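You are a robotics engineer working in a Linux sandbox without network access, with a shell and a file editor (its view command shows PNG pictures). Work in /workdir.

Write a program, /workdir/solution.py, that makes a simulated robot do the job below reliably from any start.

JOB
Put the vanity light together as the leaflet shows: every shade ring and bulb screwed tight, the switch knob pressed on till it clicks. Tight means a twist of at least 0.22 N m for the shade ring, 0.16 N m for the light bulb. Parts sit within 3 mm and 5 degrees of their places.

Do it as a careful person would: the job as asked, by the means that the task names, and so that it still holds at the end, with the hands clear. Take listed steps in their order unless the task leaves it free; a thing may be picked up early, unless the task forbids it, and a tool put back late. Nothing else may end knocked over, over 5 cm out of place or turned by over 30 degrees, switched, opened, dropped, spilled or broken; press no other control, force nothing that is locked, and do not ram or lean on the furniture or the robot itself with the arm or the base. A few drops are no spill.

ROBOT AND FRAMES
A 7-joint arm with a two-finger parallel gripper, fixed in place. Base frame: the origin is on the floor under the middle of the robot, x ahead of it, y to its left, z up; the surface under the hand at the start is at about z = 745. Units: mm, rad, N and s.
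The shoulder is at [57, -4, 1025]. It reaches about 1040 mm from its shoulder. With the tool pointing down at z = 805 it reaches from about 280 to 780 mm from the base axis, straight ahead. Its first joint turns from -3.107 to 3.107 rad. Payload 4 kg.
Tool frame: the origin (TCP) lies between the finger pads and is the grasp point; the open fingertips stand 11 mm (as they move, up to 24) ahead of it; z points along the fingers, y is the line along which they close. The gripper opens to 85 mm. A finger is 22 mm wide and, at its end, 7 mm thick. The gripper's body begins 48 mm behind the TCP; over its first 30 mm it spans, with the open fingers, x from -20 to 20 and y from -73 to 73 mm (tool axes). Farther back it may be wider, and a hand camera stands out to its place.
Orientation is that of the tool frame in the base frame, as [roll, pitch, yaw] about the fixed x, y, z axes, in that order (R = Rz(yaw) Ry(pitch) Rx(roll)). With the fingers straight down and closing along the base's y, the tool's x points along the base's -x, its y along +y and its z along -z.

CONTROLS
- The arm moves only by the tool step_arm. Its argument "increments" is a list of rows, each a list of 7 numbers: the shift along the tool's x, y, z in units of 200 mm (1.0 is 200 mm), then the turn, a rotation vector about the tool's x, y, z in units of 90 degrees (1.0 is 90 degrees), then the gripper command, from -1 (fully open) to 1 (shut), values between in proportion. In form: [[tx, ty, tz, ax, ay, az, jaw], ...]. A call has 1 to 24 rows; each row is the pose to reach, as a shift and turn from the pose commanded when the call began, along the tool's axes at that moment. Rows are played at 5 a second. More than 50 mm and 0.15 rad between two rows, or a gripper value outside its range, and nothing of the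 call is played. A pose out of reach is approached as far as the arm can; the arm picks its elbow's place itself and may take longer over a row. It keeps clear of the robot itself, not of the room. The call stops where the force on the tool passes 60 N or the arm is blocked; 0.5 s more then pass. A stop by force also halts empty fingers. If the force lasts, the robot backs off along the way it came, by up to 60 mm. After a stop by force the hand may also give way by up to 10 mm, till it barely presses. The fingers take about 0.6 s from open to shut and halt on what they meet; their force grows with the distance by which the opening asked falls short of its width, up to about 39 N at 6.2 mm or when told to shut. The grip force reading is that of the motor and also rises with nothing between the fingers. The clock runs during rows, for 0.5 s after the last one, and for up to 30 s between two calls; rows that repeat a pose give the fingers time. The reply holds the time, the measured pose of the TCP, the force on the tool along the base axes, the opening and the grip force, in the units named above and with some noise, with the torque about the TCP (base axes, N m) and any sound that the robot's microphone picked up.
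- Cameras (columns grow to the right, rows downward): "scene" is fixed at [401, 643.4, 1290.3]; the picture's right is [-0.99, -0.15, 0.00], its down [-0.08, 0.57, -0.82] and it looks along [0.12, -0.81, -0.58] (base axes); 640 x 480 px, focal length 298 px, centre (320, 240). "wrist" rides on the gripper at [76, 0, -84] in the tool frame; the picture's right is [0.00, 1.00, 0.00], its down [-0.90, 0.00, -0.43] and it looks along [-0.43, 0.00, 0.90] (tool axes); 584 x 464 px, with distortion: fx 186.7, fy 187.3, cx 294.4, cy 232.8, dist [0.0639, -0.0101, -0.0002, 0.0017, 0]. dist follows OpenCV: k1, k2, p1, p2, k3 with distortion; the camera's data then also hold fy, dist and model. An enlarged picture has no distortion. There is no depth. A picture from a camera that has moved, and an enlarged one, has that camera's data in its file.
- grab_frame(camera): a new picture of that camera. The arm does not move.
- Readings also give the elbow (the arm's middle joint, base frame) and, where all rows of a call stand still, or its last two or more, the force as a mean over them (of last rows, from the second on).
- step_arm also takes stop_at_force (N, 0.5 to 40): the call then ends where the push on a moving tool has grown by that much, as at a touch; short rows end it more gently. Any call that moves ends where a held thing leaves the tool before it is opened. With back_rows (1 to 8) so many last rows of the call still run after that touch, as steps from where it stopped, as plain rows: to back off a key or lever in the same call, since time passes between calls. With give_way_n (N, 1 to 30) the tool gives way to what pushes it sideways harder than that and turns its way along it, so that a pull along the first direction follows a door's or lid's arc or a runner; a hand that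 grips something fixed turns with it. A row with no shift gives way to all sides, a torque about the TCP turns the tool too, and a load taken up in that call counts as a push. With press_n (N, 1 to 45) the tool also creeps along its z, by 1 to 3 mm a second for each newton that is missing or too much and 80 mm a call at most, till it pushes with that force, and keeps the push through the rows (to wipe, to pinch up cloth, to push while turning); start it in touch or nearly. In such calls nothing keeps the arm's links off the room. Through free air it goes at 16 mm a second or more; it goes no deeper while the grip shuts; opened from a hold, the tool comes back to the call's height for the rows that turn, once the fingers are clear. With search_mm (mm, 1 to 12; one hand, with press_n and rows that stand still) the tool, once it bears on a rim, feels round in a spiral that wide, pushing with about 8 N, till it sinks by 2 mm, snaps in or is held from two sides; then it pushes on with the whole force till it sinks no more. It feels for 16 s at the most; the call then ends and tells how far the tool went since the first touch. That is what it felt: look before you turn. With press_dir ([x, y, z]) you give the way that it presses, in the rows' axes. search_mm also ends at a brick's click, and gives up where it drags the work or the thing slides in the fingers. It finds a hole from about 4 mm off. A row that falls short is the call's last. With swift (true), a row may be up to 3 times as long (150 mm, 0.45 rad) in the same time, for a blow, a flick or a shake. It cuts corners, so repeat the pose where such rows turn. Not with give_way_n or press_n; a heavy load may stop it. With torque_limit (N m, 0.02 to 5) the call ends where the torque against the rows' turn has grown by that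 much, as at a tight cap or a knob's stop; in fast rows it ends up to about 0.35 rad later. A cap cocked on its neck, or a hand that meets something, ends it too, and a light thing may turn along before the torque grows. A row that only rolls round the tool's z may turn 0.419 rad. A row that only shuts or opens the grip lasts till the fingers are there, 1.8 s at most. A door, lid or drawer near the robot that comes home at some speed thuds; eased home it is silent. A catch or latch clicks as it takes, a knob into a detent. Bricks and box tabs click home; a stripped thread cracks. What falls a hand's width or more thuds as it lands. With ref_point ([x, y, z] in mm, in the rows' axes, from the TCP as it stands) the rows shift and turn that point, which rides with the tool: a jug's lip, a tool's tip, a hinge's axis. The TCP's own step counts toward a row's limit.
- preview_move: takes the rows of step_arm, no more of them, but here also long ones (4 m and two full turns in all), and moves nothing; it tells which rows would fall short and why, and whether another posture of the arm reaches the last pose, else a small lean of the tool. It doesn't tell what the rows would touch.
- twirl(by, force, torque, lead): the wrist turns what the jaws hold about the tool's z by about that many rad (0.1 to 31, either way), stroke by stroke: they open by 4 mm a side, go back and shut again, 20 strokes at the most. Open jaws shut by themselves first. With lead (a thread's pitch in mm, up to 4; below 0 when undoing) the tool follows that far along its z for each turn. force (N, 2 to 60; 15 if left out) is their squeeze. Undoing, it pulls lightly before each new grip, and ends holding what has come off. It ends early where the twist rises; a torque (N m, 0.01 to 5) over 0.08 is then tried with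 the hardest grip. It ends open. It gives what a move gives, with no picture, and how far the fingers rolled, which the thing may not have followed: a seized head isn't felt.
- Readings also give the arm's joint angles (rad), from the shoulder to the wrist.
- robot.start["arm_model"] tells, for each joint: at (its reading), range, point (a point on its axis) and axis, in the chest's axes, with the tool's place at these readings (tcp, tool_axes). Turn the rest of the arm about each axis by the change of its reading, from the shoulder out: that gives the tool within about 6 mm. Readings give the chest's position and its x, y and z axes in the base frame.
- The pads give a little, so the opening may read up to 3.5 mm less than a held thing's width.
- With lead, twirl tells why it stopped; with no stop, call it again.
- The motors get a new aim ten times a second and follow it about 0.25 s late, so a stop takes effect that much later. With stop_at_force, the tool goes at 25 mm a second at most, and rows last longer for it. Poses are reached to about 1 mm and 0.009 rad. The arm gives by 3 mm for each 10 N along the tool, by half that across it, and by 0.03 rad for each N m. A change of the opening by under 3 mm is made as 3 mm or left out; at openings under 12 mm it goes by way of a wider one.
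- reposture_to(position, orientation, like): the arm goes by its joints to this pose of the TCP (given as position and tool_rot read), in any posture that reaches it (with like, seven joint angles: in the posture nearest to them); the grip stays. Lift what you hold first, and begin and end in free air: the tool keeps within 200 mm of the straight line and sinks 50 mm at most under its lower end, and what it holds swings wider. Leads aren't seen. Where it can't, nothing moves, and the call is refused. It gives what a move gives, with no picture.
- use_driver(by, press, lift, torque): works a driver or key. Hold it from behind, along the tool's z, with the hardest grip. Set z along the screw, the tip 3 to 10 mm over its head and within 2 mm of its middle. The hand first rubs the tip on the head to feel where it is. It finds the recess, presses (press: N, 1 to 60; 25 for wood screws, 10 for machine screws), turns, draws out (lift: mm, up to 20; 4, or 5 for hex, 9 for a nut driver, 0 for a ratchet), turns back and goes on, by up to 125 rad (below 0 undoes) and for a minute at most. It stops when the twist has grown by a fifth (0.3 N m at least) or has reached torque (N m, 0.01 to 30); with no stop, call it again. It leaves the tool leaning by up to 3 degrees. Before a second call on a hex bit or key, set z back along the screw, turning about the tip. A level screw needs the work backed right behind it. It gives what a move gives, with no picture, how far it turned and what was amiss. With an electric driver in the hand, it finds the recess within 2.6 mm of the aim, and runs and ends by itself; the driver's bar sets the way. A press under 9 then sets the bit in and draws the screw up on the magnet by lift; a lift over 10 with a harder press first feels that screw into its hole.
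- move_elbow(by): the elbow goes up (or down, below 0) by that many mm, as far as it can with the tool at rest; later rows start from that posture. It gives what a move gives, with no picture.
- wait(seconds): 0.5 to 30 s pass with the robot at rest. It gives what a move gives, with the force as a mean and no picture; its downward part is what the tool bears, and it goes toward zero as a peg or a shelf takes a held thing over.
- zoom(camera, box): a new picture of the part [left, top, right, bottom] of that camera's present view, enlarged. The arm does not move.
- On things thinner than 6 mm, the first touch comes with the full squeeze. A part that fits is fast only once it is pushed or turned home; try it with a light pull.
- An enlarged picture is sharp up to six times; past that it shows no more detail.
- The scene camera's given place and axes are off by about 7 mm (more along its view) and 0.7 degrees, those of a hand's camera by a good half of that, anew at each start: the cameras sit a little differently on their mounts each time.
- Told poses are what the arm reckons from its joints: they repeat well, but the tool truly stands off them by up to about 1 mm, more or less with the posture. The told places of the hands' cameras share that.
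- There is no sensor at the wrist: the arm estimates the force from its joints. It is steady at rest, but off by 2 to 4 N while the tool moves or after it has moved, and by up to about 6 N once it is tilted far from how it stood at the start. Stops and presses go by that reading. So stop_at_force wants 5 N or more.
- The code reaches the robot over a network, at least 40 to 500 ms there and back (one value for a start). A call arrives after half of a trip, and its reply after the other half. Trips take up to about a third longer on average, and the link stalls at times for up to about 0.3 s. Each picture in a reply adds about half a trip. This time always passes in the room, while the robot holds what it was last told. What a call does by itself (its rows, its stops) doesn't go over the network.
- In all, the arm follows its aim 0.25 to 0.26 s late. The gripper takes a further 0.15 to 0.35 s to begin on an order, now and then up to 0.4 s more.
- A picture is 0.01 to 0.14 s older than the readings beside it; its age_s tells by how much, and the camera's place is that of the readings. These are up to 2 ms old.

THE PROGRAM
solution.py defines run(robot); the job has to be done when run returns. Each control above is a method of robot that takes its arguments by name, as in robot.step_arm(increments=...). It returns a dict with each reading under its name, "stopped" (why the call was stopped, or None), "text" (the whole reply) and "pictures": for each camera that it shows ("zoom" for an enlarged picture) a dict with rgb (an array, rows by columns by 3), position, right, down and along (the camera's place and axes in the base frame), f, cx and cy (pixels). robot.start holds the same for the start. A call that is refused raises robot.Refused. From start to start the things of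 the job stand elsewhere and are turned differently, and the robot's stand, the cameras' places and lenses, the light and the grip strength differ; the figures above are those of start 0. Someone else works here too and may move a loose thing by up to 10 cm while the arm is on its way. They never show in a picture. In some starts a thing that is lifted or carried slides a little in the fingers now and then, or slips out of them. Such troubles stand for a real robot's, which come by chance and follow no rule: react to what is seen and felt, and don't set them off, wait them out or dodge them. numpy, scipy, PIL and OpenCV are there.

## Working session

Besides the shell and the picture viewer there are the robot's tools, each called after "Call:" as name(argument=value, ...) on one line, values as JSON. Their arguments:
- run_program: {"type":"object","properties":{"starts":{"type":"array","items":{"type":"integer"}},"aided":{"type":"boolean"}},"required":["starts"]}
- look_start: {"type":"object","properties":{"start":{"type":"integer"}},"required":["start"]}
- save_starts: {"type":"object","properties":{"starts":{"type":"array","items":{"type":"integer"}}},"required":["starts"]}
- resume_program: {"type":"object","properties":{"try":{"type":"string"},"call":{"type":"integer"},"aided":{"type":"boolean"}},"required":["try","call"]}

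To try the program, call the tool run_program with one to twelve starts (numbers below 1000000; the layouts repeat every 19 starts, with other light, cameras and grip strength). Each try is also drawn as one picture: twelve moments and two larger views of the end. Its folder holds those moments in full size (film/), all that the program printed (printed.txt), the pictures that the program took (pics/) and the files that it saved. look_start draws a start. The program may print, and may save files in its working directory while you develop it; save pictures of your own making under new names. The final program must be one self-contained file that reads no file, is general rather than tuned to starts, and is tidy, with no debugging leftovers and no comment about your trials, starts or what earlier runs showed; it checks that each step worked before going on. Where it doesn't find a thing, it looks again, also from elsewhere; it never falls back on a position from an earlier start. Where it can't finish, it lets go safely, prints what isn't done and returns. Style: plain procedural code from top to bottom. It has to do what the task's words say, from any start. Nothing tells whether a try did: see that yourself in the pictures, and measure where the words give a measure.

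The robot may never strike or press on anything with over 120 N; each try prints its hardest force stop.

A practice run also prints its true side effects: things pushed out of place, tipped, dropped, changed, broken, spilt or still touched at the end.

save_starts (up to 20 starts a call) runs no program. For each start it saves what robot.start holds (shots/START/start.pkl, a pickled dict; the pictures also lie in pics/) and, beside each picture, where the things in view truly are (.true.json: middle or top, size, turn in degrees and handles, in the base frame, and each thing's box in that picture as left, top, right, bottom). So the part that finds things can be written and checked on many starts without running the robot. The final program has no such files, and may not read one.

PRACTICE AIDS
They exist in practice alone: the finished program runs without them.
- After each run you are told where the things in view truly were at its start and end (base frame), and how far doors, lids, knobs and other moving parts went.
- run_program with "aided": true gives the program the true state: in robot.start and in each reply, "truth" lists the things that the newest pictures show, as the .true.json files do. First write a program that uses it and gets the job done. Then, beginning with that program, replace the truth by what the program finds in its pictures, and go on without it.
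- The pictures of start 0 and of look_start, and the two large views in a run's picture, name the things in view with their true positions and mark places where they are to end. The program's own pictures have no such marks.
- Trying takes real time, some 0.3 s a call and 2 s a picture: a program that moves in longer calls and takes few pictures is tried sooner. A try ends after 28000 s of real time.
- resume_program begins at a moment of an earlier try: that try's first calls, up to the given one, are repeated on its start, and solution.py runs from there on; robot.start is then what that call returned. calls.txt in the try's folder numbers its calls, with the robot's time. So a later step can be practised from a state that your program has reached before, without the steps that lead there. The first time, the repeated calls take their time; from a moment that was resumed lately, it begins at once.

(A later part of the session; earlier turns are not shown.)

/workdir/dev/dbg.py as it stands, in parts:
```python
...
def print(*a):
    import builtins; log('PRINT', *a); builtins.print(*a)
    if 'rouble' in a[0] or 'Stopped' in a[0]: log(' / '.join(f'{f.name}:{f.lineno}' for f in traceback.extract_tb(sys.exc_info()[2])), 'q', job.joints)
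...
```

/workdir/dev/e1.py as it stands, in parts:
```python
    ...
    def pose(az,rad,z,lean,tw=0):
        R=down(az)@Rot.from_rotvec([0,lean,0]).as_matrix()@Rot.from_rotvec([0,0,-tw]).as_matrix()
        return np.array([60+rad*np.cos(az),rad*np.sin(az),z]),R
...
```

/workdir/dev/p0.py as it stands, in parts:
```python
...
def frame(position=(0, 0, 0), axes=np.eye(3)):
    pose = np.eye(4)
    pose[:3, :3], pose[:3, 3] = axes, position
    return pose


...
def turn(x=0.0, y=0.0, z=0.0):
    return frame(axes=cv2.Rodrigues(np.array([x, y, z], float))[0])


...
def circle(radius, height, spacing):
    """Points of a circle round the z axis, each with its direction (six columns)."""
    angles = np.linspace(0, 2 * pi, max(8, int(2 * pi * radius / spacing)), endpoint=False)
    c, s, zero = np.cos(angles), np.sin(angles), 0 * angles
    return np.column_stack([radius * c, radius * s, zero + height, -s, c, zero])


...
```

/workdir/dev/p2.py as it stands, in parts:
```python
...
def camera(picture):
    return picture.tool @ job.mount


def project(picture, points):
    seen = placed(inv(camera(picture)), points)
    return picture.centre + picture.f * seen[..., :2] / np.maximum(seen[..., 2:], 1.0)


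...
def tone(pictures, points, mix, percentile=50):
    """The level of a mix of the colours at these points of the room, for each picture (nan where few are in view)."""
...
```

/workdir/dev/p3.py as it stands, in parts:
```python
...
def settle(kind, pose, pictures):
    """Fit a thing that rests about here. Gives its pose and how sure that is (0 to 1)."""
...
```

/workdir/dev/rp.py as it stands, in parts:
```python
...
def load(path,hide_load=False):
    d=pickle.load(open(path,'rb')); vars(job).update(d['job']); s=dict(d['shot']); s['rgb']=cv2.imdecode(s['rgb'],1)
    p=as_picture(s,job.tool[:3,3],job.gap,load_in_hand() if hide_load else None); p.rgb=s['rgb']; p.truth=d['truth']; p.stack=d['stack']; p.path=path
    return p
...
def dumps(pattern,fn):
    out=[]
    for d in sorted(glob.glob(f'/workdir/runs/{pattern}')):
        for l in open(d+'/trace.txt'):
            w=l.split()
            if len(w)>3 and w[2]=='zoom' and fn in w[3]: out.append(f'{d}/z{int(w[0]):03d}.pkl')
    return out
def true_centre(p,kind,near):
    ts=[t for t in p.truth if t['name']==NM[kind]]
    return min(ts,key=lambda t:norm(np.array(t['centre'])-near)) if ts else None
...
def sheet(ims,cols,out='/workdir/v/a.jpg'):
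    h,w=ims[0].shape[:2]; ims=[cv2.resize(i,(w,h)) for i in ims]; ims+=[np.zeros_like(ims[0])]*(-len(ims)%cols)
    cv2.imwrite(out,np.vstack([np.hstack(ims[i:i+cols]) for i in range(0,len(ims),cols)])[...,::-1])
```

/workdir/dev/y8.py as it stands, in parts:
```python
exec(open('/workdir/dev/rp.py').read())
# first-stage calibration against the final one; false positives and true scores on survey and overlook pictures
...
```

```bash
cd /workdir && sed -n 1,330p dev/p5.py
```

```text
# ---------------------------------------------------------------- looking round

def loose_parts(kind=None):
    return [part for part in job.parts
            if part.socket is None and not part.lost and part is not job.held and kind in (None, part.kind)]


def survey():
    """Pictures of the whole table from high up; each survey takes them from other places than the last."""
    sideways, height = ((0, 385), (16, 340), (-16, 400))[job.surveys % 3]
    job.surveys += 1
    azimuths = radians(np.arange(-50, 83, 33) + sideways)
    if abs(polar(job.tool)[0] - azimuths[-1]) < abs(polar(job.tool)[0] - azimuths[0]):
        azimuths = azimuths[::-1]
    stations = [from_polar(azimuth, radius, job.table + height, 0, -lean)
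                for azimuth in azimuths for radius, lean in ((380, 0.0), (480, 0.65))]
    job.opening = OPEN
    reposture(stations[0])
    pictures = []
    for station in stations:
        follow([station])
        pictures.append(take_picture([146, 20, 438, 252]))
    return pictures


def elsewhere(reach):
    """A level offset that changes with each trouble, so that a second look is taken from another place."""
    return reach * min(job.troubles, 1) * np.array([np.cos(2.4 * job.troubles), np.sin(2.4 * job.troubles), 0])


def overlook(place, points):
    """Take the hand high over a place, untwisted and with the elbow up, and picture these points."""
    place = shift(*elsewhere(40)) @ place
    azimuth, radius = polar(frame(place[:3, 3], DOWN[:3, :3]))[:2]
    stand_off = np.clip(radius - 60, 380, 600)
    pose = from_polar(azimuth, stand_off, job.table + 270, 0, -np.clip((radius - stand_off - 30) / 330, 0, 0.8))
    job.opening = OPEN
    way = way_to(pose)
    if way is None:
        go_clear()
        reposture(shift(z=60) @ pose)
    follow(way or [pose])
    if abs(job.joints[2]) > 0.35:
        note(job.robot.move_elbow(by=200))
        follow([pose])
    return picture_of(points, 45)


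def look_round(thing):
    """A picture from above of the table round a thing."""
    return overlook(thing.pose, circle(130, job.table + 20, 50)[:, :3] + thing.pose[:3, 3] * [1, 1, 0])


def sight_socket(index, picture, reach):
    """The socket's mouth in a close picture, or None."""
    seeds = scan('mouth', [socket_pose(index)], grid(reach, reach, 1.5), [picture], 1.5, 3, 2) + [socket_pose(index)]
    pose, score = max((fit('mouth', seed, [picture], LEVEL) for seed in seeds), key=lambda f: f[1])
    return pose if score > 0.5 else None


def sight_stem(picture, expected):
    found = scan('stem', [expected], grid(6, 6, 1), [picture], 1.0, 3, 2)
    return max((fit('stem', pose, [picture], (2, 2, 0.5, 0.001, 0.001, 0.001), reaches=(1.5, 0.8)) for pose in found),
               key=lambda f: f[1], default=(expected, 0.0))


def study_bar(sightings):
    """Look closely at the sockets, to place bar and camera exactly and to tell the end with the stem."""
    nearest = min(range(3), key=lambda index: norm(socket_pose(index)[:2, 3] - job.shoulder[:2]))
    stations = [(index, 0.45, 0.0) for index in (0, 2)] + [(nearest, 0.0, twist) for twist in (-2.1, 0.0, 2.1)]
    ends, close = {}, []
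    for index, lean, twist in stations:
        socket = socket_pose(index)
        azimuth, radius, height = polar(socket @ DOWN)[:3]
        travel(within_reach(from_polar(azimuth, radius, height, 0, -lean, twist) @ shift(-20, 0, -110)))
        picture = picture_of(placed(socket, surface('mouth')), 22)
        pose = sight_socket(index, picture, 24)
        if pose is not None:
            close.append(sighting(index, picture, pose))
        if lean:
            ends[index] = picture_of(placed(job.bar @ shift((index - 1) * STEM_ALONG, 0, STEM_TOP), surface('stem')), 20)
    if len(close) < 5:
        raise RuntimeError('the sockets cannot be made out')
    calibrate(sightings + close, 4.0)
    scores = {index: sight_stem(picture, job.bar @ shift((index - 1) * STEM_ALONG, 0, STEM_TOP))[1]
              for index, picture in ends.items()}
    log('stem', scores, job.table, job.mount[:3, 3])
    if max(scores.values()) < 0.35:
        raise RuntimeError('the switch stem cannot be made out')
    if scores[0] > scores[2]:
        job.bar = job.bar @ turn(z=pi)


def take_stock(pictures):
    """Bring the places of the leaflet, the holder and the loose parts up to date."""
    leaflet = find_leaflet(pictures)
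    job.leaflet = job.leaflet if leaflet is None else leaflet
    for thing in [job.holder] + loose_parts():
        thing.lost = thing.lost or not confirm(thing, pictures)
    for kind in ('holder', 'shade', 'ring', 'bulb', 'knob'):
        lost = sorted((thing for thing in job.parts + [job.holder] if thing.lost and thing.kind == kind),
                      key=lambda thing: not thing.fell)
        for thing, pose in zip(lost, search(lost[0], pictures, job.bar, (650, 400), len(lost)) if lost else []):
            thing.pose, thing.lost = pose, False
    points = obstacles()
    feet = points[points[:, 2] < job.table + 25, :2]
    job.table_top = ConvexHull(feet).equations
    job.area = ConvexHull(np.vstack([feet, job.shoulder[:2] + grid(250, 250, 250)[:, :2]])).equations
    log('stock', [(thing.kind, None if thing.lost else thing.pose[:2, 3].round()) for thing in job.parts + [job.holder]])


def get_bearings():
    """Find the bar, learn where the camera sits, and find the other things."""
    pictures = survey()
    job.mount, job.table = frame(CAMERA_PLACE, CAMERA_AXES), TABLE_GUESS
    bar, sightings = find_bar(pictures)
    if bar is None:
        raise RuntimeError('the lamp bar cannot be found')
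    job.bar = bar
    calibrate(sightings, 0.3)
    job.leaflet = find_leaflet(pictures)
    if job.leaflet is None and job.surveys < 3:
        raise RuntimeError('the leaflet cannot be found')
    study_bar(sightings)
    take_stock(pictures)
    job.oriented = True


def look_again():
    """Look over the whole table anew."""
    go_clear()
    pictures = survey()
    if not track_bar(pictures):
        bar = find_bar(pictures)[0]
        if bar is None:
            raise RuntimeError('the lamp bar cannot be found')
        move_bar(bar if angle_between(bar, job.bar) < pi / 2 else bar @ turn(z=pi))
        track_bar(pictures)
    take_stock(pictures)


def check_surroundings(picture):
    """Keep track of the loose things under the camera: someone may have moved one."""
    for thing in [job.holder] * (not job.holder.lost) + loose_parts():
        in_sight = in_view(picture, project(picture, placed(thing.pose, surface(thing.kind)))).mean() > 0.95
        if in_sight and apart(thing.pose, camera(picture)) < 200 and not confirm(thing, [picture]):
            relocate(thing, [picture], 120)


def check_bar():
    """See from above that the bar is where it was."""
    picture = overlook(job.bar, placed(job.bar, rectangle(SOCKET_SPACING + 20, 40, SOCKET_TOP)))
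    if not track_bar([picture]):
        look_again()


def check_part(part, trusted=True):
    """See from above that a loose part is where it was, or where it has got to."""
    picture = look_round(part)
    check_surroundings(picture)
    if not (trusted and confirm(part, [picture])) and not relocate(part, [picture], 130):
        part.lost = True
        raise RuntimeError(f'a {part.kind} is not where it was')


# ---------------------------------------------------------------- handling the parts

def right_way_up(knob, picture):
    """Tell whether the knob stands on the end that it is taken to stand on."""
    as_known, other_way = (settle('knob', knob.pose @ turn(x=angle), [picture])[1] for angle in (0, pi))
    return other_way < max(as_known + 0.05, SURE['knob'])


def pick_up(part, goal, rise):
    """Take a part in a way that suits its goal. Gives the tool's pose planned for the goal, or None if there is no way."""
    about = PARTS[part.kind]
    for _ in range(4):
        set_fingers(about.opening)
        plan = choose_transfer(part, goal, rise)
        if plan is None:
            return None
        way, hold, shut, planned, place = plan
        log('plan', part.kind, 'pick', polar(planned), 'place', polar(place), 'hold', np.degrees(rotation_vector(hold @ DOWN)).round(), norm(hold[:3, 3]))
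        follow(way)
        before = part.pose
        picture = picture_of(placed(part.pose, surface(part.kind)), 22)
        if part.kind == 'knob' and stance(before) != LYING and not right_way_up(part, picture):
            part.pose = before @ turn(x=pi)
            raise RuntimeError('the knob stands the other way up')
        if not confirm(part, [picture]):
            part.tried.append(hold)
            job.doubted.append(before)
            check_part(part, sum(apart(before, other) < 25 for other in job.doubted) < 2)
            continue
        pick = min(spun(part.kind, part.pose, hold), key=lambda pose: angle_between(pose, planned))
        if distance(before, part.pose) < 3 and angle_between(pick, planned) < 0.1:
            break
    else:
        raise RuntimeError(f'the {part.kind} does not stay put')
    part.tried.append(hold)
    follow([pick @ shift(z=-60)], stride=10)
    if feel_way(pick @ shift(z=-30)) > 5 or feel_way(pick) > 2.5:
        raise RuntimeError(f'the fingers met something on their way to the {part.kind}')
    job.hold, job.taken_at = inv(job.tool) @ pick @ inv(shut), job.tool
    set_fingers(0.0)
    if abs(job.gap - about.width) > min(2.3, 0.5 * about.width):
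        raise RuntimeError(f'the fingers did not close on the {part.kind} (gap {job.gap})')
    job.held, part.searches = part, 0
    follow([shift(z=25) @ job.tool], stride=8)
    return place


def fit_hold(kind, picture):
    """The held part's pose and how sure that is. It slides downward most readily, and a bulb also swivels."""
    expected, axes = picture.tool @ job.hold, picture.tool[:3, :3]
    slides = grid(12, 14, 2)[:, [0, 2, 1]] @ axes.T

    def best_fit(seeds):
        if kind == 'bulb':
            seeds = [seed @ turn(*swivel) for seed in seeds for swivel in grid(1, 1, 1) * radians(5)]
        return max((fit(kind, pose, [picture], HOLD_SLACK[kind], axes) for pose in seeds), default=(expected, 0.0),
                   key=lambda f: f[1] - 0.04 * apart(f[0], expected) - 0.01 * distance(f[0], expected)
                   - min(angle_between(f[0], expected), 0.25))

    near = best_fit([shift(z=-slide) @ expected for slide in (0, 3, 6)] + scan(kind, [expected], slides, [picture], 2.0, 3, 3))
    if kind != 'bulb' or near[1] > 0.55:
        return near
    swung = [frame(expected[:3, 3], axes) @ turn(y=lean) @ DOWN for lean in radians(np.arange(-5, 101, 5))]
    return max(near, best_fit(scan(kind, swung, slides, [picture], 2.0, 3, 3)), key=lambda f: f[1])


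def measure_hold():
    """See how the part now lies in the fingers."""
    kind = job.held.kind
    picture = picture_of(placed(job.tool @ job.hold, surface(kind)), 10)
    pose, score = fit_hold(kind, picture)
    log('hold', kind, score, (inv(picture.tool) @ pose - job.hold)[:3, 3], np.degrees(rotation_vector(inv(picture.tool) @ pose @ inv(job.hold))), dbg=(picture, kind, pose))
    if score < 0.4:
        raise RuntimeError(f'the {kind} cannot be made out in the fingers')
    job.hold = inv(picture.tool) @ pose


def measure_place(kind, index):
    """Look at the socket or stem that comes next, and correct the bar's pose by it."""
    expected = stem_pose() if kind == 'knob' else socket_pose(index)
    picture = picture_of(placed(expected, surface('stem' if kind == 'knob' else 'mouth')), 14, load_in_hand())
    if kind == 'knob':
        pose, score = sight_stem(picture, expected)
        pose = pose if score > 0.3 else None
    else:
        pose = sight_socket(index, picture, 10)
    log('place', dbg=(picture, 'stem' if kind == 'knob' else 'mouth', expected)) if pose is None else None
    if pose is None:
        raise RuntimeError(f'the place for the {kind} cannot be made out')
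    eye = camera(picture)[:3, 3]
    ray = pose[:3, 3] - eye
    change = eye + ray * (expected[2, 3] - eye[2]) / ray[2] - expected[:3, 3]
    log('place', kind, change, pose[2, 3] - expected[2, 3], dbg=(picture, 'stem' if kind == 'knob' else 'mouth', pose))
    move_bar(shift(*change) @ job.bar)


def take_aim(index, near):
    """Look at the held part and at its place on the lamp, from elsewhere if need be."""
    kind = job.held.kind
    target, radius = (stem_pose(), 11) if kind == 'knob' else (socket_pose(index), 21)
    for retry in range(3):
        viewpoint(shift(*elsewhere(15 * retry)) @ near, target, radius)
        if attempt(measure_hold) and attempt(measure_place, kind, index):
            return
    raise RuntimeError(f'the {kind} cannot be aimed')


def placing_pose(goal, rise, planned):
    """The tool's pose that puts the held part at the goal, as like the planned one as may be."""
    poses = spun(job.held.kind, goal, inv(job.hold))
    biases = np.array([3 * angle_between(pose, planned) for pose in poses])
    best = best_poses(poses, rise, obstacles(), PARTS[job.held.kind].opening, 1, biases)
    if not best:
        raise RuntimeError(f'the {job.held.kind} cannot be placed as it is held')
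    return best[0][1]


def withdraw():
    follow([job.tool @ shift(z=-30), within_reach(job.tool @ shift(z=-55))], stride=10)


def let_go():
    part, job.held = job.held, None
    part.pose = job.tool @ job.hold
    set_fingers(PARTS[part.kind].opening)
    withdraw()


def put_on(index, place):
    """Set the held part on its socket or stem. Where it catches on the rim, lift it and try beside."""
    part, about = job.held, PARTS[job.held.kind]
    tries = np.vstack([np.zeros(3), circle(1.5, 0, 1)[:, :3], circle(3.0, 0, 1.5)[:, :3]])
    for count in (5, len(tries)):
        take_aim(index, shift(z=about.rise + 12) @ place)
        place = placing_pose(place_pose(part.kind, index, about.set_at), about.rise, place)
        travel(shift(z=about.rise) @ place)
        height = about.rise - 3
        for offset in tries[:count]:
            aim = shift(*offset) @ place
            follow([shift(z=height) @ aim], stride=10)
            feel_way(shift(z=-7) @ aim, about.push)
            height = job.tool[2, 3] - place[2, 3]
            log('put on', part.kind, job.tool[:3, 3] - place[:3, 3])
            if part.kind == 'ring' and height < -4.5:
                job.hold = job.hold @ turn(x=pi)
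                follow([shift(z=about.rise) @ aim], stride=10)
                raise RuntimeError('the ring meets no thread, so it is upside down')
            if height < about.leeway:
                part.socket = index
                return let_go()
            height += 5
            follow([shift(z=5) @ job.tool], stride=10)
        follow([shift(z=about.rise) @ place], stride=10)
    raise RuntimeError(f'the {part.kind} does not go on')


def lay_down(place):
    """Lower the held part till it rests, with the tool at about this pose, and let go."""
    travel(shift(z=25) @ place)
    feel_way(shift(z=-5) @ place, force=6)
    let_go()
```

```bash
cd /workdir && sed -n 331,620p dev/p5.py; cat dev/dbg.py dev/scen.py
```

```text
def mounted_shades():
    return [('shade', place_pose('shade', index, PARTS['shade'].home)) for index in range(3)]


def free_places(part):
    """Poses for laying a part down on free table, roomy and near ones first. A toppled one is turned toward upright."""
    spots = placed(job.bar, grid(600, 380, 20))
    spots = spots[(spots[:, :2] @ job.table_top[:, :2].T + job.table_top[:, 2]).max(axis=1) < -50, :2]
    points = obstacles([part], mounted_shades())[::3, :2]
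    merits = (np.array([min(norm(points - place, axis=1).min(), 110) for place in spots])
              - 0.12 * np.abs(norm(spots - job.shoulder[:2], axis=1) - 530) - 0.1 * norm(spots - part.pose[:2, 3], axis=1))
    posture = LYING if part.kind == 'bulb' else max(stance(part.pose) - 1, UPRIGHT)
    goals = []
    for _ in range(5):
        place = spots[merits.argmax()]
        merits[norm(spots - place, axis=1) < 60] = -np.inf
        azimuth = np.arctan2(*(place - job.shoulder[:2])[::-1])
        yaws = (pi + 0.7, pi - 0.7, pi + 1.4, pi - 1.4) if posture == LYING else (0,)
        goals += [shift(*place) @ resting(part.kind, azimuth + yaw, posture) for yaw in yaws]
    return goals


def ease(part, pose, goal, shaded):
    """The cost of taking a part from a pose to a goal, with the shades on the lamp if shaded."""
    shades = mounted_shades() if shaded else []
    gone = loose_parts('shade') + loose_parts('knob') if shaded else []
    points = obstacles([part, *gone], shades)
    there = SimpleNamespace(kind=part.kind, pose=pose, tried=[])
    options = transfers(there, goal, PARTS[part.kind].rise, points, points)
    return options[0][0] if options else np.inf


def move_aside(part):
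    """Lay a part where it can be taken for the lamp, even when the shades are on."""
    lamp = place_pose(part.kind, 1, PARTS[part.kind].set_at)
    for goal in free_places(part):
        toppled = part.kind != 'bulb' and stance(goal) == LYING
        onward = shift(*goal[:2, 3]) @ resting(part.kind, 0) if toppled else lamp
        if ease(part, goal, onward, part.kind in ('ring', 'bulb')) < HARD + 6 * toppled:
            log('move aside', part.kind, part.pose[:3, 3], goal[:3, 3], stance(part.pose), stance(goal))
            place = pick_up(part, goal, 25)
            if place is not None:
                part.tried = []
                return lay_down(place)
    raise RuntimeError(f'found no way to take the {part.kind}')


def boxed_in():
    """A ring or bulb that the shades would box in, or None."""
    for part in loose_parts('ring') + loose_parts('bulb'):
        lamp = place_pose(part.kind, 1, PARTS[part.kind].set_at)
        if part.moves < 4 and off_plate(placed(inv(job.bar), part.pose[:3, 3])) < 110 and ease(part, part.pose, lamp, True) > HARD:
            return part
    return None


def bring(kind):
    """Take a loose part of this kind and set it on a free place of the lamp, or else somewhere handier."""
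    about = PARTS[kind]
    check_bar()
    choices = []
    for part in loose_parts(kind):
        index = min(set(range(about.count)) - set(on_lamp(kind)), key=lambda index: apart(part.pose, socket_pose(index)))
        options = transfers(part, place_pose(kind, index, about.set_at), about.rise)
        choices.append((options[0][0] if options else np.inf, part, index))
    if not choices:
        return
    cost, part, index = min(choices, key=lambda choice: min(choice[0], 2 * HARD) + choice[1].turns_taken)
    log('bring', kind, [(round(c[0], 1), c[1].pose[:2, 3].round(), c[2]) for c in choices])
    part.turns_taken += 1
    check_part(part)
    toppled = kind != 'bulb' and stance(part.pose) != UPRIGHT
    direct = not toppled and (cost < HARD or kind == 'shade' or part.turns_taken % 2 == 0)
    place = pick_up(part, place_pose(kind, index, about.set_at), about.rise) if direct else None
    if place is None:
        move_aside(part)
    else:
        put_on(index, place)


# ---------------------------------------------------------------- finishing each part

def fit_seat(model, home, picture):
    """The pose of a part that sits at its home or somewhat higher, and how sure that is."""
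    offsets = np.vstack([grid(4, 4, 2) + [0, 0, z] for z in range(-2, 22, 2)])
    yaws = np.arange(-6, 6) * pi / 36 if model == 'shade' else [0]
    seeds = scan(model, [home @ turn(z=yaw) for yaw in yaws], offsets, [picture], 2.0, 3, 4)
    seeds += [shift(z=height) @ home for height in range(0, 13, 3)]
    fits = [fit(model, pose, [picture], (0.7, 0.7, 4, 0.02, 0.02, 0.1)) for pose in seeds]
    return max(fits, key=lambda f: f[1] - 0.04 * apart(f[0], home))


def inspect(part, index):
    """Look for a part on this place of the lamp. Gives its pose there, in the frame of its home, or None."""
    home = place_pose(part.kind, index, PARTS[part.kind].home)
    model = {'bulb': 'globe', 'ring': 'mounted ring'}.get(part.kind, part.kind)
    twist = np.clip(polar(job.tool)[5], -1.5, 1.5)
    near = pointing_down(placed(home, [0, 0, surface(part.kind)[:, 2].max() + 45]) + elsewhere(15), twist)
    viewpoint(near, home, 50 if part.kind == 'shade' else 28)
    picture = picture_of(placed(home, surface(model)), 18)
    pose, score = fit_seat(model, home, picture)
    log('inspect', part.kind, round(score, 2), (inv(home) @ pose)[:3, 3], np.degrees(rotation_vector(inv(home) @ pose)), dbg=(picture, model, pose))
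    if score < SURE[model] or apart(pose, home) > 4 or not right_colour(model, pose, [picture]):
        return None
    part.pose = pose
    return inv(home) @ pose


def press_home():
    """Press the knob down with the shut fingertips till it clicks."""
    top = placed(place_pose('knob', 0, PARTS['knob'].set_at), [0, 0, 11 + fingertip(0)])
    twist = polar(job.tool)[5]
    travel(pointing_down(top + [0, 0, 25], twist))
    set_fingers(0.0)
    feel_way(pointing_down(top + [0, 0, 1], twist))
    for force in (20, 32, 45):
        if not job.clicked:
            play([job.tool] * 10, press_n=force, press_dir=(-job.tool[2, :3]).tolist())
            log('press', force, job.tool[:3, 3] - top, job.clicked)
    follow([pointing_down(top + [0, 0, 30], twist)], stride=10)
    set_fingers(OPEN)
    if not job.clicked:
        raise RuntimeError('the knob did not click')


def square_up(part, error):
    """Turn a shade on its socket till its corners lie along the bar."""
    about = PARTS['shade']
    set_fingers(about.opening)
    poses = [pose for cost, hold, _ in holds('shade') if cost < 0.6 for pose in spun('shade', part.pose, hold)]
    for _, pick in best_poses(poses, 0, obstacles(), about.opening, 1):
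        travel(backed_off(pick), [pick])
        if feel_way(pick @ shift(z=-30)) < 5 and feel_way(pick) < 2.5:
            set_fingers(0.0)
            follow([part.pose @ turn(z=-error) @ inv(part.pose) @ job.tool], stride=4)
            set_fingers(about.opening)
        withdraw()


def screw_tight(part):
    """Turn a ring or bulb down its thread till the twist is there, and try that twist once more."""
    about = PARTS[part.kind]
    grip = part.pose[:3, 3] + [0, 0, about.turn_at]
    set_fingers(about.opening + 6)
    twist = np.clip(polar(job.tool)[5], -1.5, 1.5)
    travel(pointing_down(grip + [0, 0, 50], twist))
    if feel_way(pointing_down(grip + [0, 0, 25], twist)) > 4 or feel_way(pointing_down(grip, twist)) > 2.5:
        raise RuntimeError(f'the fingers met something on their way to the {part.kind}')
    tight = False
    for _ in range(6):
        reply = note(job.robot.twirl(by=14, force=20, torque=about.torque, lead=about.pitch))
        part.screwed += reply['fingers rolled']
        log('twirl', reply['fingers rolled'], reply['stopped'], job.tool[:3, 3] - grip, job.gap)
        tight = 'torque asked' in str(reply['stopped']) and reply['fingers rolled'] < 0.4
        if tight:
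            break
    if tight and part.screwed < (THREAD_TURNS - 1) * 2 * pi:
        note(job.robot.twirl(by=-part.screwed - 2, force=20, lead=-about.pitch))
        tight, part.screwed = False, 0.0
    set_fingers(about.opening + 10)
    follow([pointing_down(job.tool[:3, 3] + [0, 0, rise], polar(job.tool)[5]) for rise in (25, 50)], stride=10)
    if not tight:
        raise RuntimeError(f'the {part.kind} does not run down its thread to a tight seat')


def finish(part):
    """Make a part that was set on the lamp fast, and see that it is home."""
    seat = inspect(part, part.socket)
    if seat is None:
        check_bar()
        seat = inspect(part, part.socket)
    if seat is None:
        if not (part.screwed or part.kind == 'knob' and job.clicked):
            part.socket, part.lost, part.fell = None, True, True
        raise RuntimeError(f'the {part.kind} did not stay on the lamp')
    if part.kind == 'knob':
        press_home()
    elif part.kind != 'shade':
        screw_tight(part)
    elif abs(heading(seat)) > radians(2.5):
        square_up(part, heading(seat))
    else:
        part.done = seat[2, 3] < 3
    if not part.done:
        seat = inspect(part, part.socket)
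        part.done = seat is not None and abs(seat[2, 3]) < 4.5 and (part.kind != 'shade' or abs(heading(seat)) < radians(3.5))
    if not part.done:
        raise RuntimeError(f'the {part.kind} is not home')


# ---------------------------------------------------------------- the job

def retrieve(part):
    """Find a part that fell or went astray: on a place of the lamp, near where it was, or anywhere."""
    part.searches += 1
    if part.fell and part.searches == 1:
        for index in set(range(PARTS[part.kind].count)) - set(on_lamp(part.kind)):
            if apart(part.pose, place_pose(part.kind, index, 0)) < 30 and inspect(part, index) is not None:
                part.socket, part.lost = index, False
                return
        if relocate(part, [look_round(part)], 160):
            return
    look_again()


def get_hand_free():
    """After a trouble: put a held part back where it came from, or draw the empty hand out."""
    if job.held is not None:
        lay_down(job.taken_at)
    elif job.tool[2, 3] < job.table + 160:
        set_fingers(min(max(job.opening, job.gap + 10, 20), OPEN))
        withdraw()


def next_step():
    """Take the next step toward the finished lamp, in the leaflet's order."""
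    kind = next(part.kind for part in job.parts if not part.done)
    waiting = [part for part in job.parts if part.socket is not None and not part.done]
    lost = [part for part in job.parts if part.lost and (part.searches < 2 or part.kind == kind and not loose_parts(kind))]
    if not job.oriented:
        return get_bearings()
    if waiting:
        return finish(waiting[0])
    if lost:
        return retrieve(lost[0])
    part = boxed_in() if kind == 'shade' else None
    if part is None:
        return bring(kind)
    part.moves += 1
    check_part(part)
    move_aside(part)


def attempt(action, *arguments):
    """Tell whether an action went through."""
    try:
        action(*arguments)
        return True
    except (RuntimeError, job.robot.Refused) as trouble:
        print(f'Trouble: {trouble}.')
        job.troubles += 1
        return False


def let_go_here():
    """Lower a held part straight down onto whatever is there, and let go."""
    while job.held is not None and job.tool[2, 3] > job.table and feel_way(shift(z=-40) @ job.tool, force=6) < 5:
        pass
    if job.held is not None:
        let_go()


def new_thing(kind):
    return SimpleNamespace(kind=kind, pose=None, lost=True, fell=False, socket=None, done=False,
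                           tried=[], turns_taken=0, moves=0, searches=0, screwed=0.0)


def run(robot):
    start = robot.start
    vars(job).update(robot=robot, held=None, hold=None, opening=OPEN, clicked=False, oriented=False,
                     surveys=0, troubles=0, doubted=[], bar=None, leaflet=None, holder=new_thing('holder'), table=TABLE_GUESS,
                     parts=[new_thing(kind) for kind, about in PARTS.items() for _ in range(about.count)],
                     mount=frame(CAMERA_PLACE, CAMERA_AXES),
                     shoulder=np.add(start['chest position'], [*start['arm_model']['point'][0][:2], 0]))
    note(start)
    idle_steps = 0
    while not all(part.done for part in job.parts) and idle_steps < 20 and max(part.searches for part in job.parts) < 5:
        done = sum(part.done for part in job.parts)
        if not attempt(next_step):
            attempt(get_hand_free) or attempt(get_hand_free) or attempt(let_go_here)
        idle_steps = idle_steps + 1 if done == sum(part.done for part in job.parts) else 0
        if job.held is not None:
            break
    if job.oriented:
        attempt(go_clear)
    undone = [part.kind for part in job.parts if not part.done]
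    print('Not done: ' + ', '.join(undone) + '.' if undone else 'The vanity light is assembled.')


import pickle, time, traceback, sys
np.set_printoptions(precision=2, suppress=True, linewidth=200, legacy='1.25')
_L = SimpleNamespace(n=0, t=0, calls=0, f=None, g=None, t0=time.time(), truth=[])
_N = {'knob': 'switch knob', 'shade': 'glass shade', 'ring': 'shade ring', 'bulb': 'light bulb', 'globe': 'light bulb'}
def _true(kind, pose):
    c = placed(pose, {'shade': [0, 0, 30], 'bulb': [0, 0, -18], 'globe': [0, 0, -18]}.get(kind, [0, 0, 0]))
    ts = [t for t in _L.truth if t['name'] == _N.get(kind)]
    if not ts: return ''
    t = min(ts, key=lambda t: norm(t['centre'] - c))
    return f' | true-est {np.round(t["centre"] - c, 1)} tilt {t["tilt"]} est {np.degrees(tilt(pose)):.0f}'
def log(*a, dbg=None, at=None):
    s = f'[{_L.calls} {_L.t:.0f}s] ' + ' '.join(str(np.round(x, 2) if isinstance(x, float) else x) for x in a)
    if at is not None: s += _true(*at)
    if dbg is not None:
        pic, kind, pose = dbg
        s += _true(kind, pose)
        im = (pic.smooth ** 2 * 255).astype(np.uint8); im[pic.clear == 0] //= 2
        e = outline(kind, pose, camera(pic)[:3, 3], 2.)
        for u in project(pic, placed(pose, e[:, :3])): cv2.circle(im, tuple(int(round(v)) for v in np.clip(u, -999, 999)), 1, (255, 0, 0), -1)
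        cv2.imwrite(f'd{_L.calls:03d}_{a[0]}_{kind}.jpg', im[..., ::-1])
    _L.f.write(s + '\n'); _L.f.flush()
class _R:
    def __init__(s, r): s.r = r; s.start = r.start; s.Refused = r.Refused
    def __getattr__(s, n):
        def f(**k):
            r = getattr(s.r, n)(**k); _L.calls += 1; _L.t = r.get('time_s', _L.t)
            if r.get('truth'): _L.truth = r['truth']
            if n == 'zoom':
                z = dict(r['pictures']['zoom']); z['rgb'] = cv2.imencode('.png', z['rgb'])[1]
                pickle.dump(dict(shot=z, truth=r.get('truth'), job={a: b for a, b in vars(job).items() if a != 'robot'}, stack=[f.name for f in traceback.extract_stack()]), open(f'z{_L.calls:03d}.pkl', 'wb'))
            fr = sys._getframe(1); st = []
            while fr and len(st) < 4: st.append(fr.f_code.co_name); fr = fr.f_back
            if n != 'preview_move':
                _L.g.write(f'{_L.calls} {_L.t:.1f} {n} {"<".join(st)} {({a: b for a, b in k.items() if a != "increments"})} rows {len(k.get("increments", []))} p {r.get("position")} F {r.get("force")} T {r.get("torque")} gap {r.get("finger_gap")} ff {r.get("finger_force")} q {r.get("joint angles")} {r.get("stopped")} {r.get("heard")}\n')
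                if n == 'zoom' and r.get('truth'): _L.g.write('    ' + '; '.join(f'{t["name"].split()[-1]} {[int(v) for v in t["centre"]]} {t["yaw"]:.0f} {t["tilt"]}' for t in r['truth'] if t['name'] in list(_N.values()) + ['lamp bar', 'bulb holder', 'leaflet']) + '\n')
                _L.g.flush()
            if n != 'twirl' and (r.get('stopped') or r.get('heard')): log('  >>', n, str(r.get('stopped'))[:70], r.get('heard'), r.get('position'), r.get('force'), r.get('finger_gap'))
            if n == 'twirl' and r.get('heard'): log('  >> heard', r['heard'])
            if 'would fall short' in r: log('  preview:', r['would fall short'][:150])
            return r
        return f
def print(*a):
    import builtins; log('PRINT', *a); builtins.print(*a)
    if 'rouble' in a[0] or 'Stopped' in a[0]: log(' / '.join(f'{f.name}:{f.lineno}' for f in traceback.extract_tb(sys.exc_info()[2])), 'q', job.joints)
_run = run
def run(robot):
    _L.f = open('log.txt', 'w'); _L.g = open('trace.txt', 'w')
    try: _run(_R(robot))
    finally: log('end; real', round(time.time() - _L.t0), 'cpu', round(time.process_time()))


import os
_n = int(os.getcwd().split('start')[-1]); _rng = np.random.default_rng(_n)
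_budget = [dict(ring=3, knob=1), dict(ring=3, knob=1), dict(bulb=2, shade=1)][_n % 3]
_aim = take_aim
def take_aim(index, near):
    kind = job.held.kind
    if _budget.get(kind, 0) > 0:
        _budget[kind] -= 1
        steps = in_steps([job.tool] + way_to(near), 35)
        k = _rng.integers(1, min(len(steps), 7 if kind == 'ring' else 4))
        follow(steps[:k])
        if kind in ('ring', 'knob'):
            lean = job.tool @ turn(y=_rng.choice([-1, 1]) * _rng.uniform(0.2, 0.9))
            if clearance(lean, obstacles(), 85) > 5 and can_follow([lean]): follow([lean])
        log('INJECT drop', kind, job.tool[:3, 3], np.degrees(tilt(job.tool)))
        job.robot.step_arm(increments=[[0] * 6 + [1 - 2 * PARTS[kind].opening / 85]] * 6)
        play([job.tool] * 6)
    return _aim(index, near)
```

```bash
cd /workdir && cat dev/rp.py dev/sim.py dev/ed.py dev/plan.py; ls runs | tail -30; free -m; nproc
```

```text
# replay helper: load a dumped zoom picture with the job's state
import pickle,glob,time,sys,re
exec(''.join(open(f'/workdir/dev/p{i}.py').read() for i in range(6)))
np.set_printoptions(precision=2,suppress=True,linewidth=170,legacy='1.25')
def log(*a,**k): pass
NM={'knob': 'switch knob', 'shade': 'glass shade', 'ring': 'shade ring', 'bulb': 'light bulb', 'globe': 'light bulb'}
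job.doubted=[]
def load(path,hide_load=False):
    d=pickle.load(open(path,'rb')); vars(job).update(d['job']); s=dict(d['shot']); s['rgb']=cv2.imdecode(s['rgb'],1)
    p=as_picture(s,job.tool[:3,3],job.gap,load_in_hand() if hide_load else None); p.rgb=s['rgb']; p.truth=d['truth']; p.stack=d['stack']; p.path=path
    return p
_IDX={}
def dumps(pattern,fn):
    out=[]
    for d in sorted(glob.glob(f'/workdir/runs/{pattern}')):
        for l in open(d+'/trace.txt'):
            w=l.split()
            if len(w)>3 and w[2]=='zoom' and fn in w[3]: out.append(f'{d}/z{int(w[0]):03d}.pkl')
    return out
def true_centre(p,kind,near):
    ts=[t for t in p.truth if t['name']==NM[kind]]
    return min(ts,key=lambda t:norm(np.array(t['centre'])-near)) if ts else None
def draw(p,items=(),txt='',scale=1):
    im=p.rgb.copy()
    for kind,pose,*c in items:
        for u in project(p,placed(pose,outline(kind,pose,camera(p)[:3,3],2.)[:,:3])): cv2.circle(im,tuple(int(round(v)) for v in np.clip(u,-999,999)),1,c[0] if c else (255,0,0),-1)
    cv2.putText(im,txt or p.path[-16:-4],(5,20),0,.6,(0,255,0),2)
    return cv2.resize(im,None,fx=scale,fy=scale,interpolation=cv2.INTER_AREA)
def sheet(ims,cols,out='/workdir/v/a.jpg'):
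    h,w=ims[0].shape[:2]; ims=[cv2.resize(i,(w,h)) for i in ims]; ims+=[np.zeros_like(ims[0])]*(-len(ims)%cols)
    cv2.imwrite(out,np.vstack([np.hstack(ims[i:i+cols]) for i in range(0,len(ims),cols)])[...,::-1])
# planning-only rehearsal: kinematic stand-in for the robot, perfect vision
exec(open('/workdir/dev/plan.py').read())
MSG=[]
def log(*a,**k):
    if a[0] in('move aside',): MSG.append(f'aside:{a[1]}')
    if a[0]=='bring' and a[1]!='shade': MSG.append(f'{a[1][0]}{min(c[0] for c in a[2])}')
    if a[0]=='plan' and a[1]=='shade': MSG.append(f'(s{a[3][1]:.0f},{np.degrees(norm(a[3][3:5])):.0f})')
    if a[0]=='plan' and a[1]=='bulb': MSG.append(f'(h{a[7][1]:.0f},{a[7][0]:.0f},{a[8]:.0f})')
def can_follow(poses):
    prev=job.joints[6]
    for p in in_steps([job.tool]+list(poses),40,.2):
        q=joint_angles(p)
        if not 250<norm(wrist(p))<736 or abs(q[5])>2.1: return False
    return True
MINROOM=[99]
def play(poses,**k):
    job.tool=poses[-1]; job.joints=joint_angles(job.tool); job.gap=job.opening if job.opening else job.gap
    return dict(stopped=None)
def set_fingers(o):
    job.opening=o; job.gap=o if o else {36:23.6,26:2.9,58:47,56:46.4}.get(round(job.gap),0)
def picture_of(*a): return None
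def confirm(*a): return True
def check_surroundings(p): pass
def track_bar(p): return True
def measure_hold(): pass
def measure_place(*a): pass
def reposture(p): MSG.append('REPOST'); play([p])
_let=let_go
def let_go():
    p=job.held; _let(); p.pose=at_rest(p.kind,p.pose) if p.socket is None else place_pose(p.kind,p.socket,PARTS[p.kind].set_at)
def finish(part):
    home = place_pose(part.kind, part.socket, PARTS[part.kind].home); twist = np.clip(polar(job.tool)[5], -1.5, 1.5)
    viewpoint(pointing_down(placed(home, [0, 0, surface(part.kind)[:, 2].max() + 45]), twist), home, 50 if part.kind == 'shade' else 28)
    if part.kind in('ring','bulb'):
        g=part.pose[:3,3]+[0,0,PARTS[part.kind].turn_at]; set_fingers(62); travel(pointing_down(g+[0,0,50],twist))
        if tilt(pointing_down(g))>.01: MSG.append(f'lean{np.degrees(tilt(pointing_down(g))):.1f}')
    part.pose=home; part.done=True
def rehearse(n,mod=None):
    MSG.clear(); setup(n); job.robot=SimpleNamespace(Refused=KeyError,start=None); job.oriented=True; job.room_made=False; job.troubles=0; job.doubted=[]
    if mod: mod()
    play([from_polar(0,450,1050)]); t0=time.time()
    try:
        for k in range(45):
            if all(p.done for p in job.parts): break
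            next_step()
        else: MSG.append('ENDLESS')
    except RuntimeError as e:
        import traceback; MSG.append('FAIL '+str(e)+' '+'/'.join(f.name for f in traceback.extract_tb(sys.exc_info()[2])))
    print(n,f'{time.time()-t0:.0f}s',' '.join(MSG),flush=True)
if __name__=='__main__':
    for n in sys.argv[1:]: rehearse(int(n))
def edit(p,pairs):
    p='/workdir/dev/'+p; s=open(p).read()
    for a,b in pairs:
        if isinstance(a,tuple):
            i=s.index(a[0]); j=s.index(a[1],i) if a[1] else len(s); s=s[:i]+b+s[j:]
        else:
            assert s.count(a)==1,(p,a,s.count(a)); s=s.replace(a,b)
    open(p,'w').write(s)
import pickle,time,sys
exec(''.join(open(f'/workdir/dev/p{i}.py').read() for i in range(6)))
np.set_printoptions(precision=2,suppress=True,linewidth=170,legacy='1.25')
LAY=pickle.load(open('/workdir/data/layouts.pkl','rb'))
def log(*a,**k): pass
def setup(n):
    L=LAY[n]
    vars(job).update(bar=L['bar'],holder=new_thing('holder'),leaflet=L['leaflet'],table=745.,held=None,shoulder=np.array([60,0,1025.]),mount=frame(CAMERA_PLACE,CAMERA_AXES),
        parts=[new_thing(k) for k,p in L['parts']],gap=85.,opening=85.)
    for t,p in zip(job.parts+[job.holder],[p for k,p in L['parts']]+[L['holder']]): t.pose,t.lost=p,False
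    job.parts.sort(key=lambda p:list(PARTS).index(p.kind))
    points = obstacles(); feet = points[points[:, 2] < job.table + 25, :2]
    job.table_top = ConvexHull(feet).equations
    job.area = ConvexHull(np.vstack([feet, job.shoulder[:2] + grid(250, 250, 250)[:, :2]])).equations
def plot(extra=(),s=0.5):
    im=np.full((int(1500*s),int(1100*s),3),255,np.uint8)
    def px(p): return (int(p[0]*s),int((900-p[1])*s))
    for p in obstacles(): cv2.circle(im,px(p),0,(0,0,0),-1)
    for p in extra: cv2.circle(im,px(p),1,(255,0,0),-1)
    cv2.circle(im,px((60,0)),20,(0,0,255),1)
    return im
022_start49
022_start50
022_start51
022_start52
022_start53
022_start54
022_start55
022_start66
023_start56
023_start57
023_start58
023_start59
023_start60
023_start61
023_start62
023_start64
023_start65
023_start70
023_start74
023_start85
024_start104
024_start76
024_start77
024_start78
024_start79
024_start80
024_start81
024_start82
024_start83
024_start84
               total        used        free      shared  buff/cache   available
Mem:            3984         376        3345          13         500        3608
Swap:              0           0           0
2
```

```bash
cd /workdir && cat > dev/y12.py <<'EOF'
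exec(open('/workdir/dev/rp.py').read())
ims=[]
for path in dumps('02[234]*','pick_up'):
    d=pickle.load(open(path,'rb'))
    if 'check_part' in d['stack']: continue
    parts=d['job']['parts']
    k=[p for p in parts if p.kind=='knob'][0]
    if k.socket is not None or k.lost: continue
    p=load(path)
    px=project(p,k.pose[:3,3])
    if norm(px-[292,231])>120 or norm(k.pose[:3,3]-camera(p)[:3,3])>260: continue
    t=true_centre(p,'knob',k.pose[:3,3])
    up,s1=settle('knob',frame(k.pose[:3,3]),[p]); inv_,s2=settle('knob',frame(k.pose[:3,3])@turn(x=pi),[p])
    top=(up if s1>s2 else inv_)[:3,3]+[0,0,11]
    g=np.ones(3)
    a=tone([p],top+circle(1.8,0,1)[:,:3],g); b=tone([p],top+circle(6.5,0,1)[:,:3],g)
    print(path[-22:],t and t['tilt'],round(s1,2),round(s2,2),a,b,a/b)
    c=px.astype(int); im=np.pad(p.rgb,((150,150),(150,150),(0,0)))[c[1]+30:c[1]+270,c[0]+30:c[0]+270].copy()
    cv2.putText(im,path[-15:-4],(5,15),0,.5,(0,255,0),1); ims.append(im)
sheet(ims[:42],7)
EOF
OMP_NUM_THREADS=1 python3 dev/y12.py
```

```text
s/022_start44/z095.pkl 0 1.0 0.62 [1.14] [1.16] [0.99]
s/022_start45/z054.pkl 0 0.98 0.75 [1.69] [1.21] [1.39]
s/022_start46/z054.pkl 0 0.97 0.71 [1.34] [1.27] [1.05]
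s/022_start48/z055.pkl 0 0.98 0.57 [1.15] [1.14] [1.01]
s/022_start49/z055.pkl 0 0.97 0.72 [1.17] [1.12] [1.05]
s/022_start50/z053.pkl 0 0.95 0.73 [1.23] [1.25] [0.98]
s/022_start51/z054.pkl 0 1.0 0.91 [1.33] [1.06] [1.25]
s/022_start52/z055.pkl 0 0.94 0.7 [1.] [1.] [1.]
s/022_start53/z054.pkl 0 0.98 0.68 [1.2] [1.22] [0.99]
s/022_start54/z055.pkl 0 0.94 0.64 [1.53] [1.44] [1.06]
s/022_start55/z055.pkl 0 1.0 0.66 [1.3] [1.25] [1.04]
s/022_start66/z054.pkl 0 0.97 0.61 [1.1] [1.12] [0.98]
s/023_start56/z055.pkl 0 0.94 0.69 [1.38] [1.38] [1.]
s/023_start57/z054.pkl 0 1.0 0.65 [1.12] [1.15] [0.97]
s/023_start58/z054.pkl 0 0.98 0.6 [1.22] [1.22] [1.]
s/023_start59/z055.pkl 0 0.98 0.67 [1.3] [1.27] [1.02]
s/023_start60/z053.pkl 0 1.0 0.77 [1.39] [1.13] [1.23]
s/023_start61/z055.pkl 0 0.95 0.81 [1.14] [1.17] [0.97]
s/023_start62/z055.pkl 0 0.98 0.66 [1.15] [1.16] [0.99]
s/023_start64/z055.pkl 0 0.96 0.8 [1.82] [1.26] [1.45]
s/023_start65/z054.pkl 0 1.0 0.7 [1.21] [1.18] [1.03]
s/023_start70/z055.pkl 0 0.97 0.7 [1.44] [1.31] [1.1]
s/023_start74/z054.pkl 0 0.95 0.67 [1.38] [1.26] [1.1]
/024_start104/z053.pkl 0 0.97 0.59 [1.25] [1.27] [0.98]
s/024_start76/z055.pkl 0 0.98 0.69 [1.25] [1.29] [0.97]
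s/024_start76/z087.pkl 0 1.0 0.49 [1.3] [1.31] [0.99]
s/024_start77/z055.pkl 0 0.92 0.63 [1.17] [1.16] [1.01]
s/024_start78/z055.pkl 0 1.0 0.68 [1.42] [1.4] [1.01]
s/024_start78/z082.pkl 0 1.0 0.73 [1.2] [1.14] [1.06]
s/024_start79/z053.pkl 0 1.0 0.77 [1.41] [1.17] [1.2]
s/024_start80/z055.pkl 0 0.95 0.71 [1.01] [1.07] [0.95]
s/024_start81/z055.pkl 0 0.98 0.7 [1.24] [1.23] [1.01]
s/024_start81/z082.pkl 180 0.93 0.88 [0.32] [1.23] [0.26]
s/024_start81/z198.pkl 180 0.96 0.92 [1.11] [1.28] [0.87]
s/024_start81/z314.pkl 180 1.0 0.98 [1.74] [1.99] [0.87]
s/024_start81/z430.pkl None 0.95 0.91 [0.28] [1.26] [0.23]
s/024_start81/z546.pkl 180 0.99 0.89 [1.18] [1.35] [0.87]
s/024_start81/z551.pkl 180 0.97 0.82 [1.13] [1.29] [0.87]
s/024_start81/z667.pkl None 1.0 0.98 [1.76] [1.99] [0.89]
s/024_start81/z783.pkl 180 0.95 0.91 [0.29] [1.22] [0.24]
s/024_start81/z900.pkl None 0.82 0.87 [0.6] [1.57] [0.39]
s/024_start81/z922.pkl 180 0.92 0.84 [0.29] [1.23] [0.24]
s/024_start82/z054.pkl 0 0.97 0.64 [1.16] [1.2] [0.97]
s/024_start83/z055.pkl 0 0.98 0.89 [1.91] [1.3] [1.47]
s/024_start84/z054.pkl 0 0.97 0.67 [1.15] [1.14] [1.01]
```

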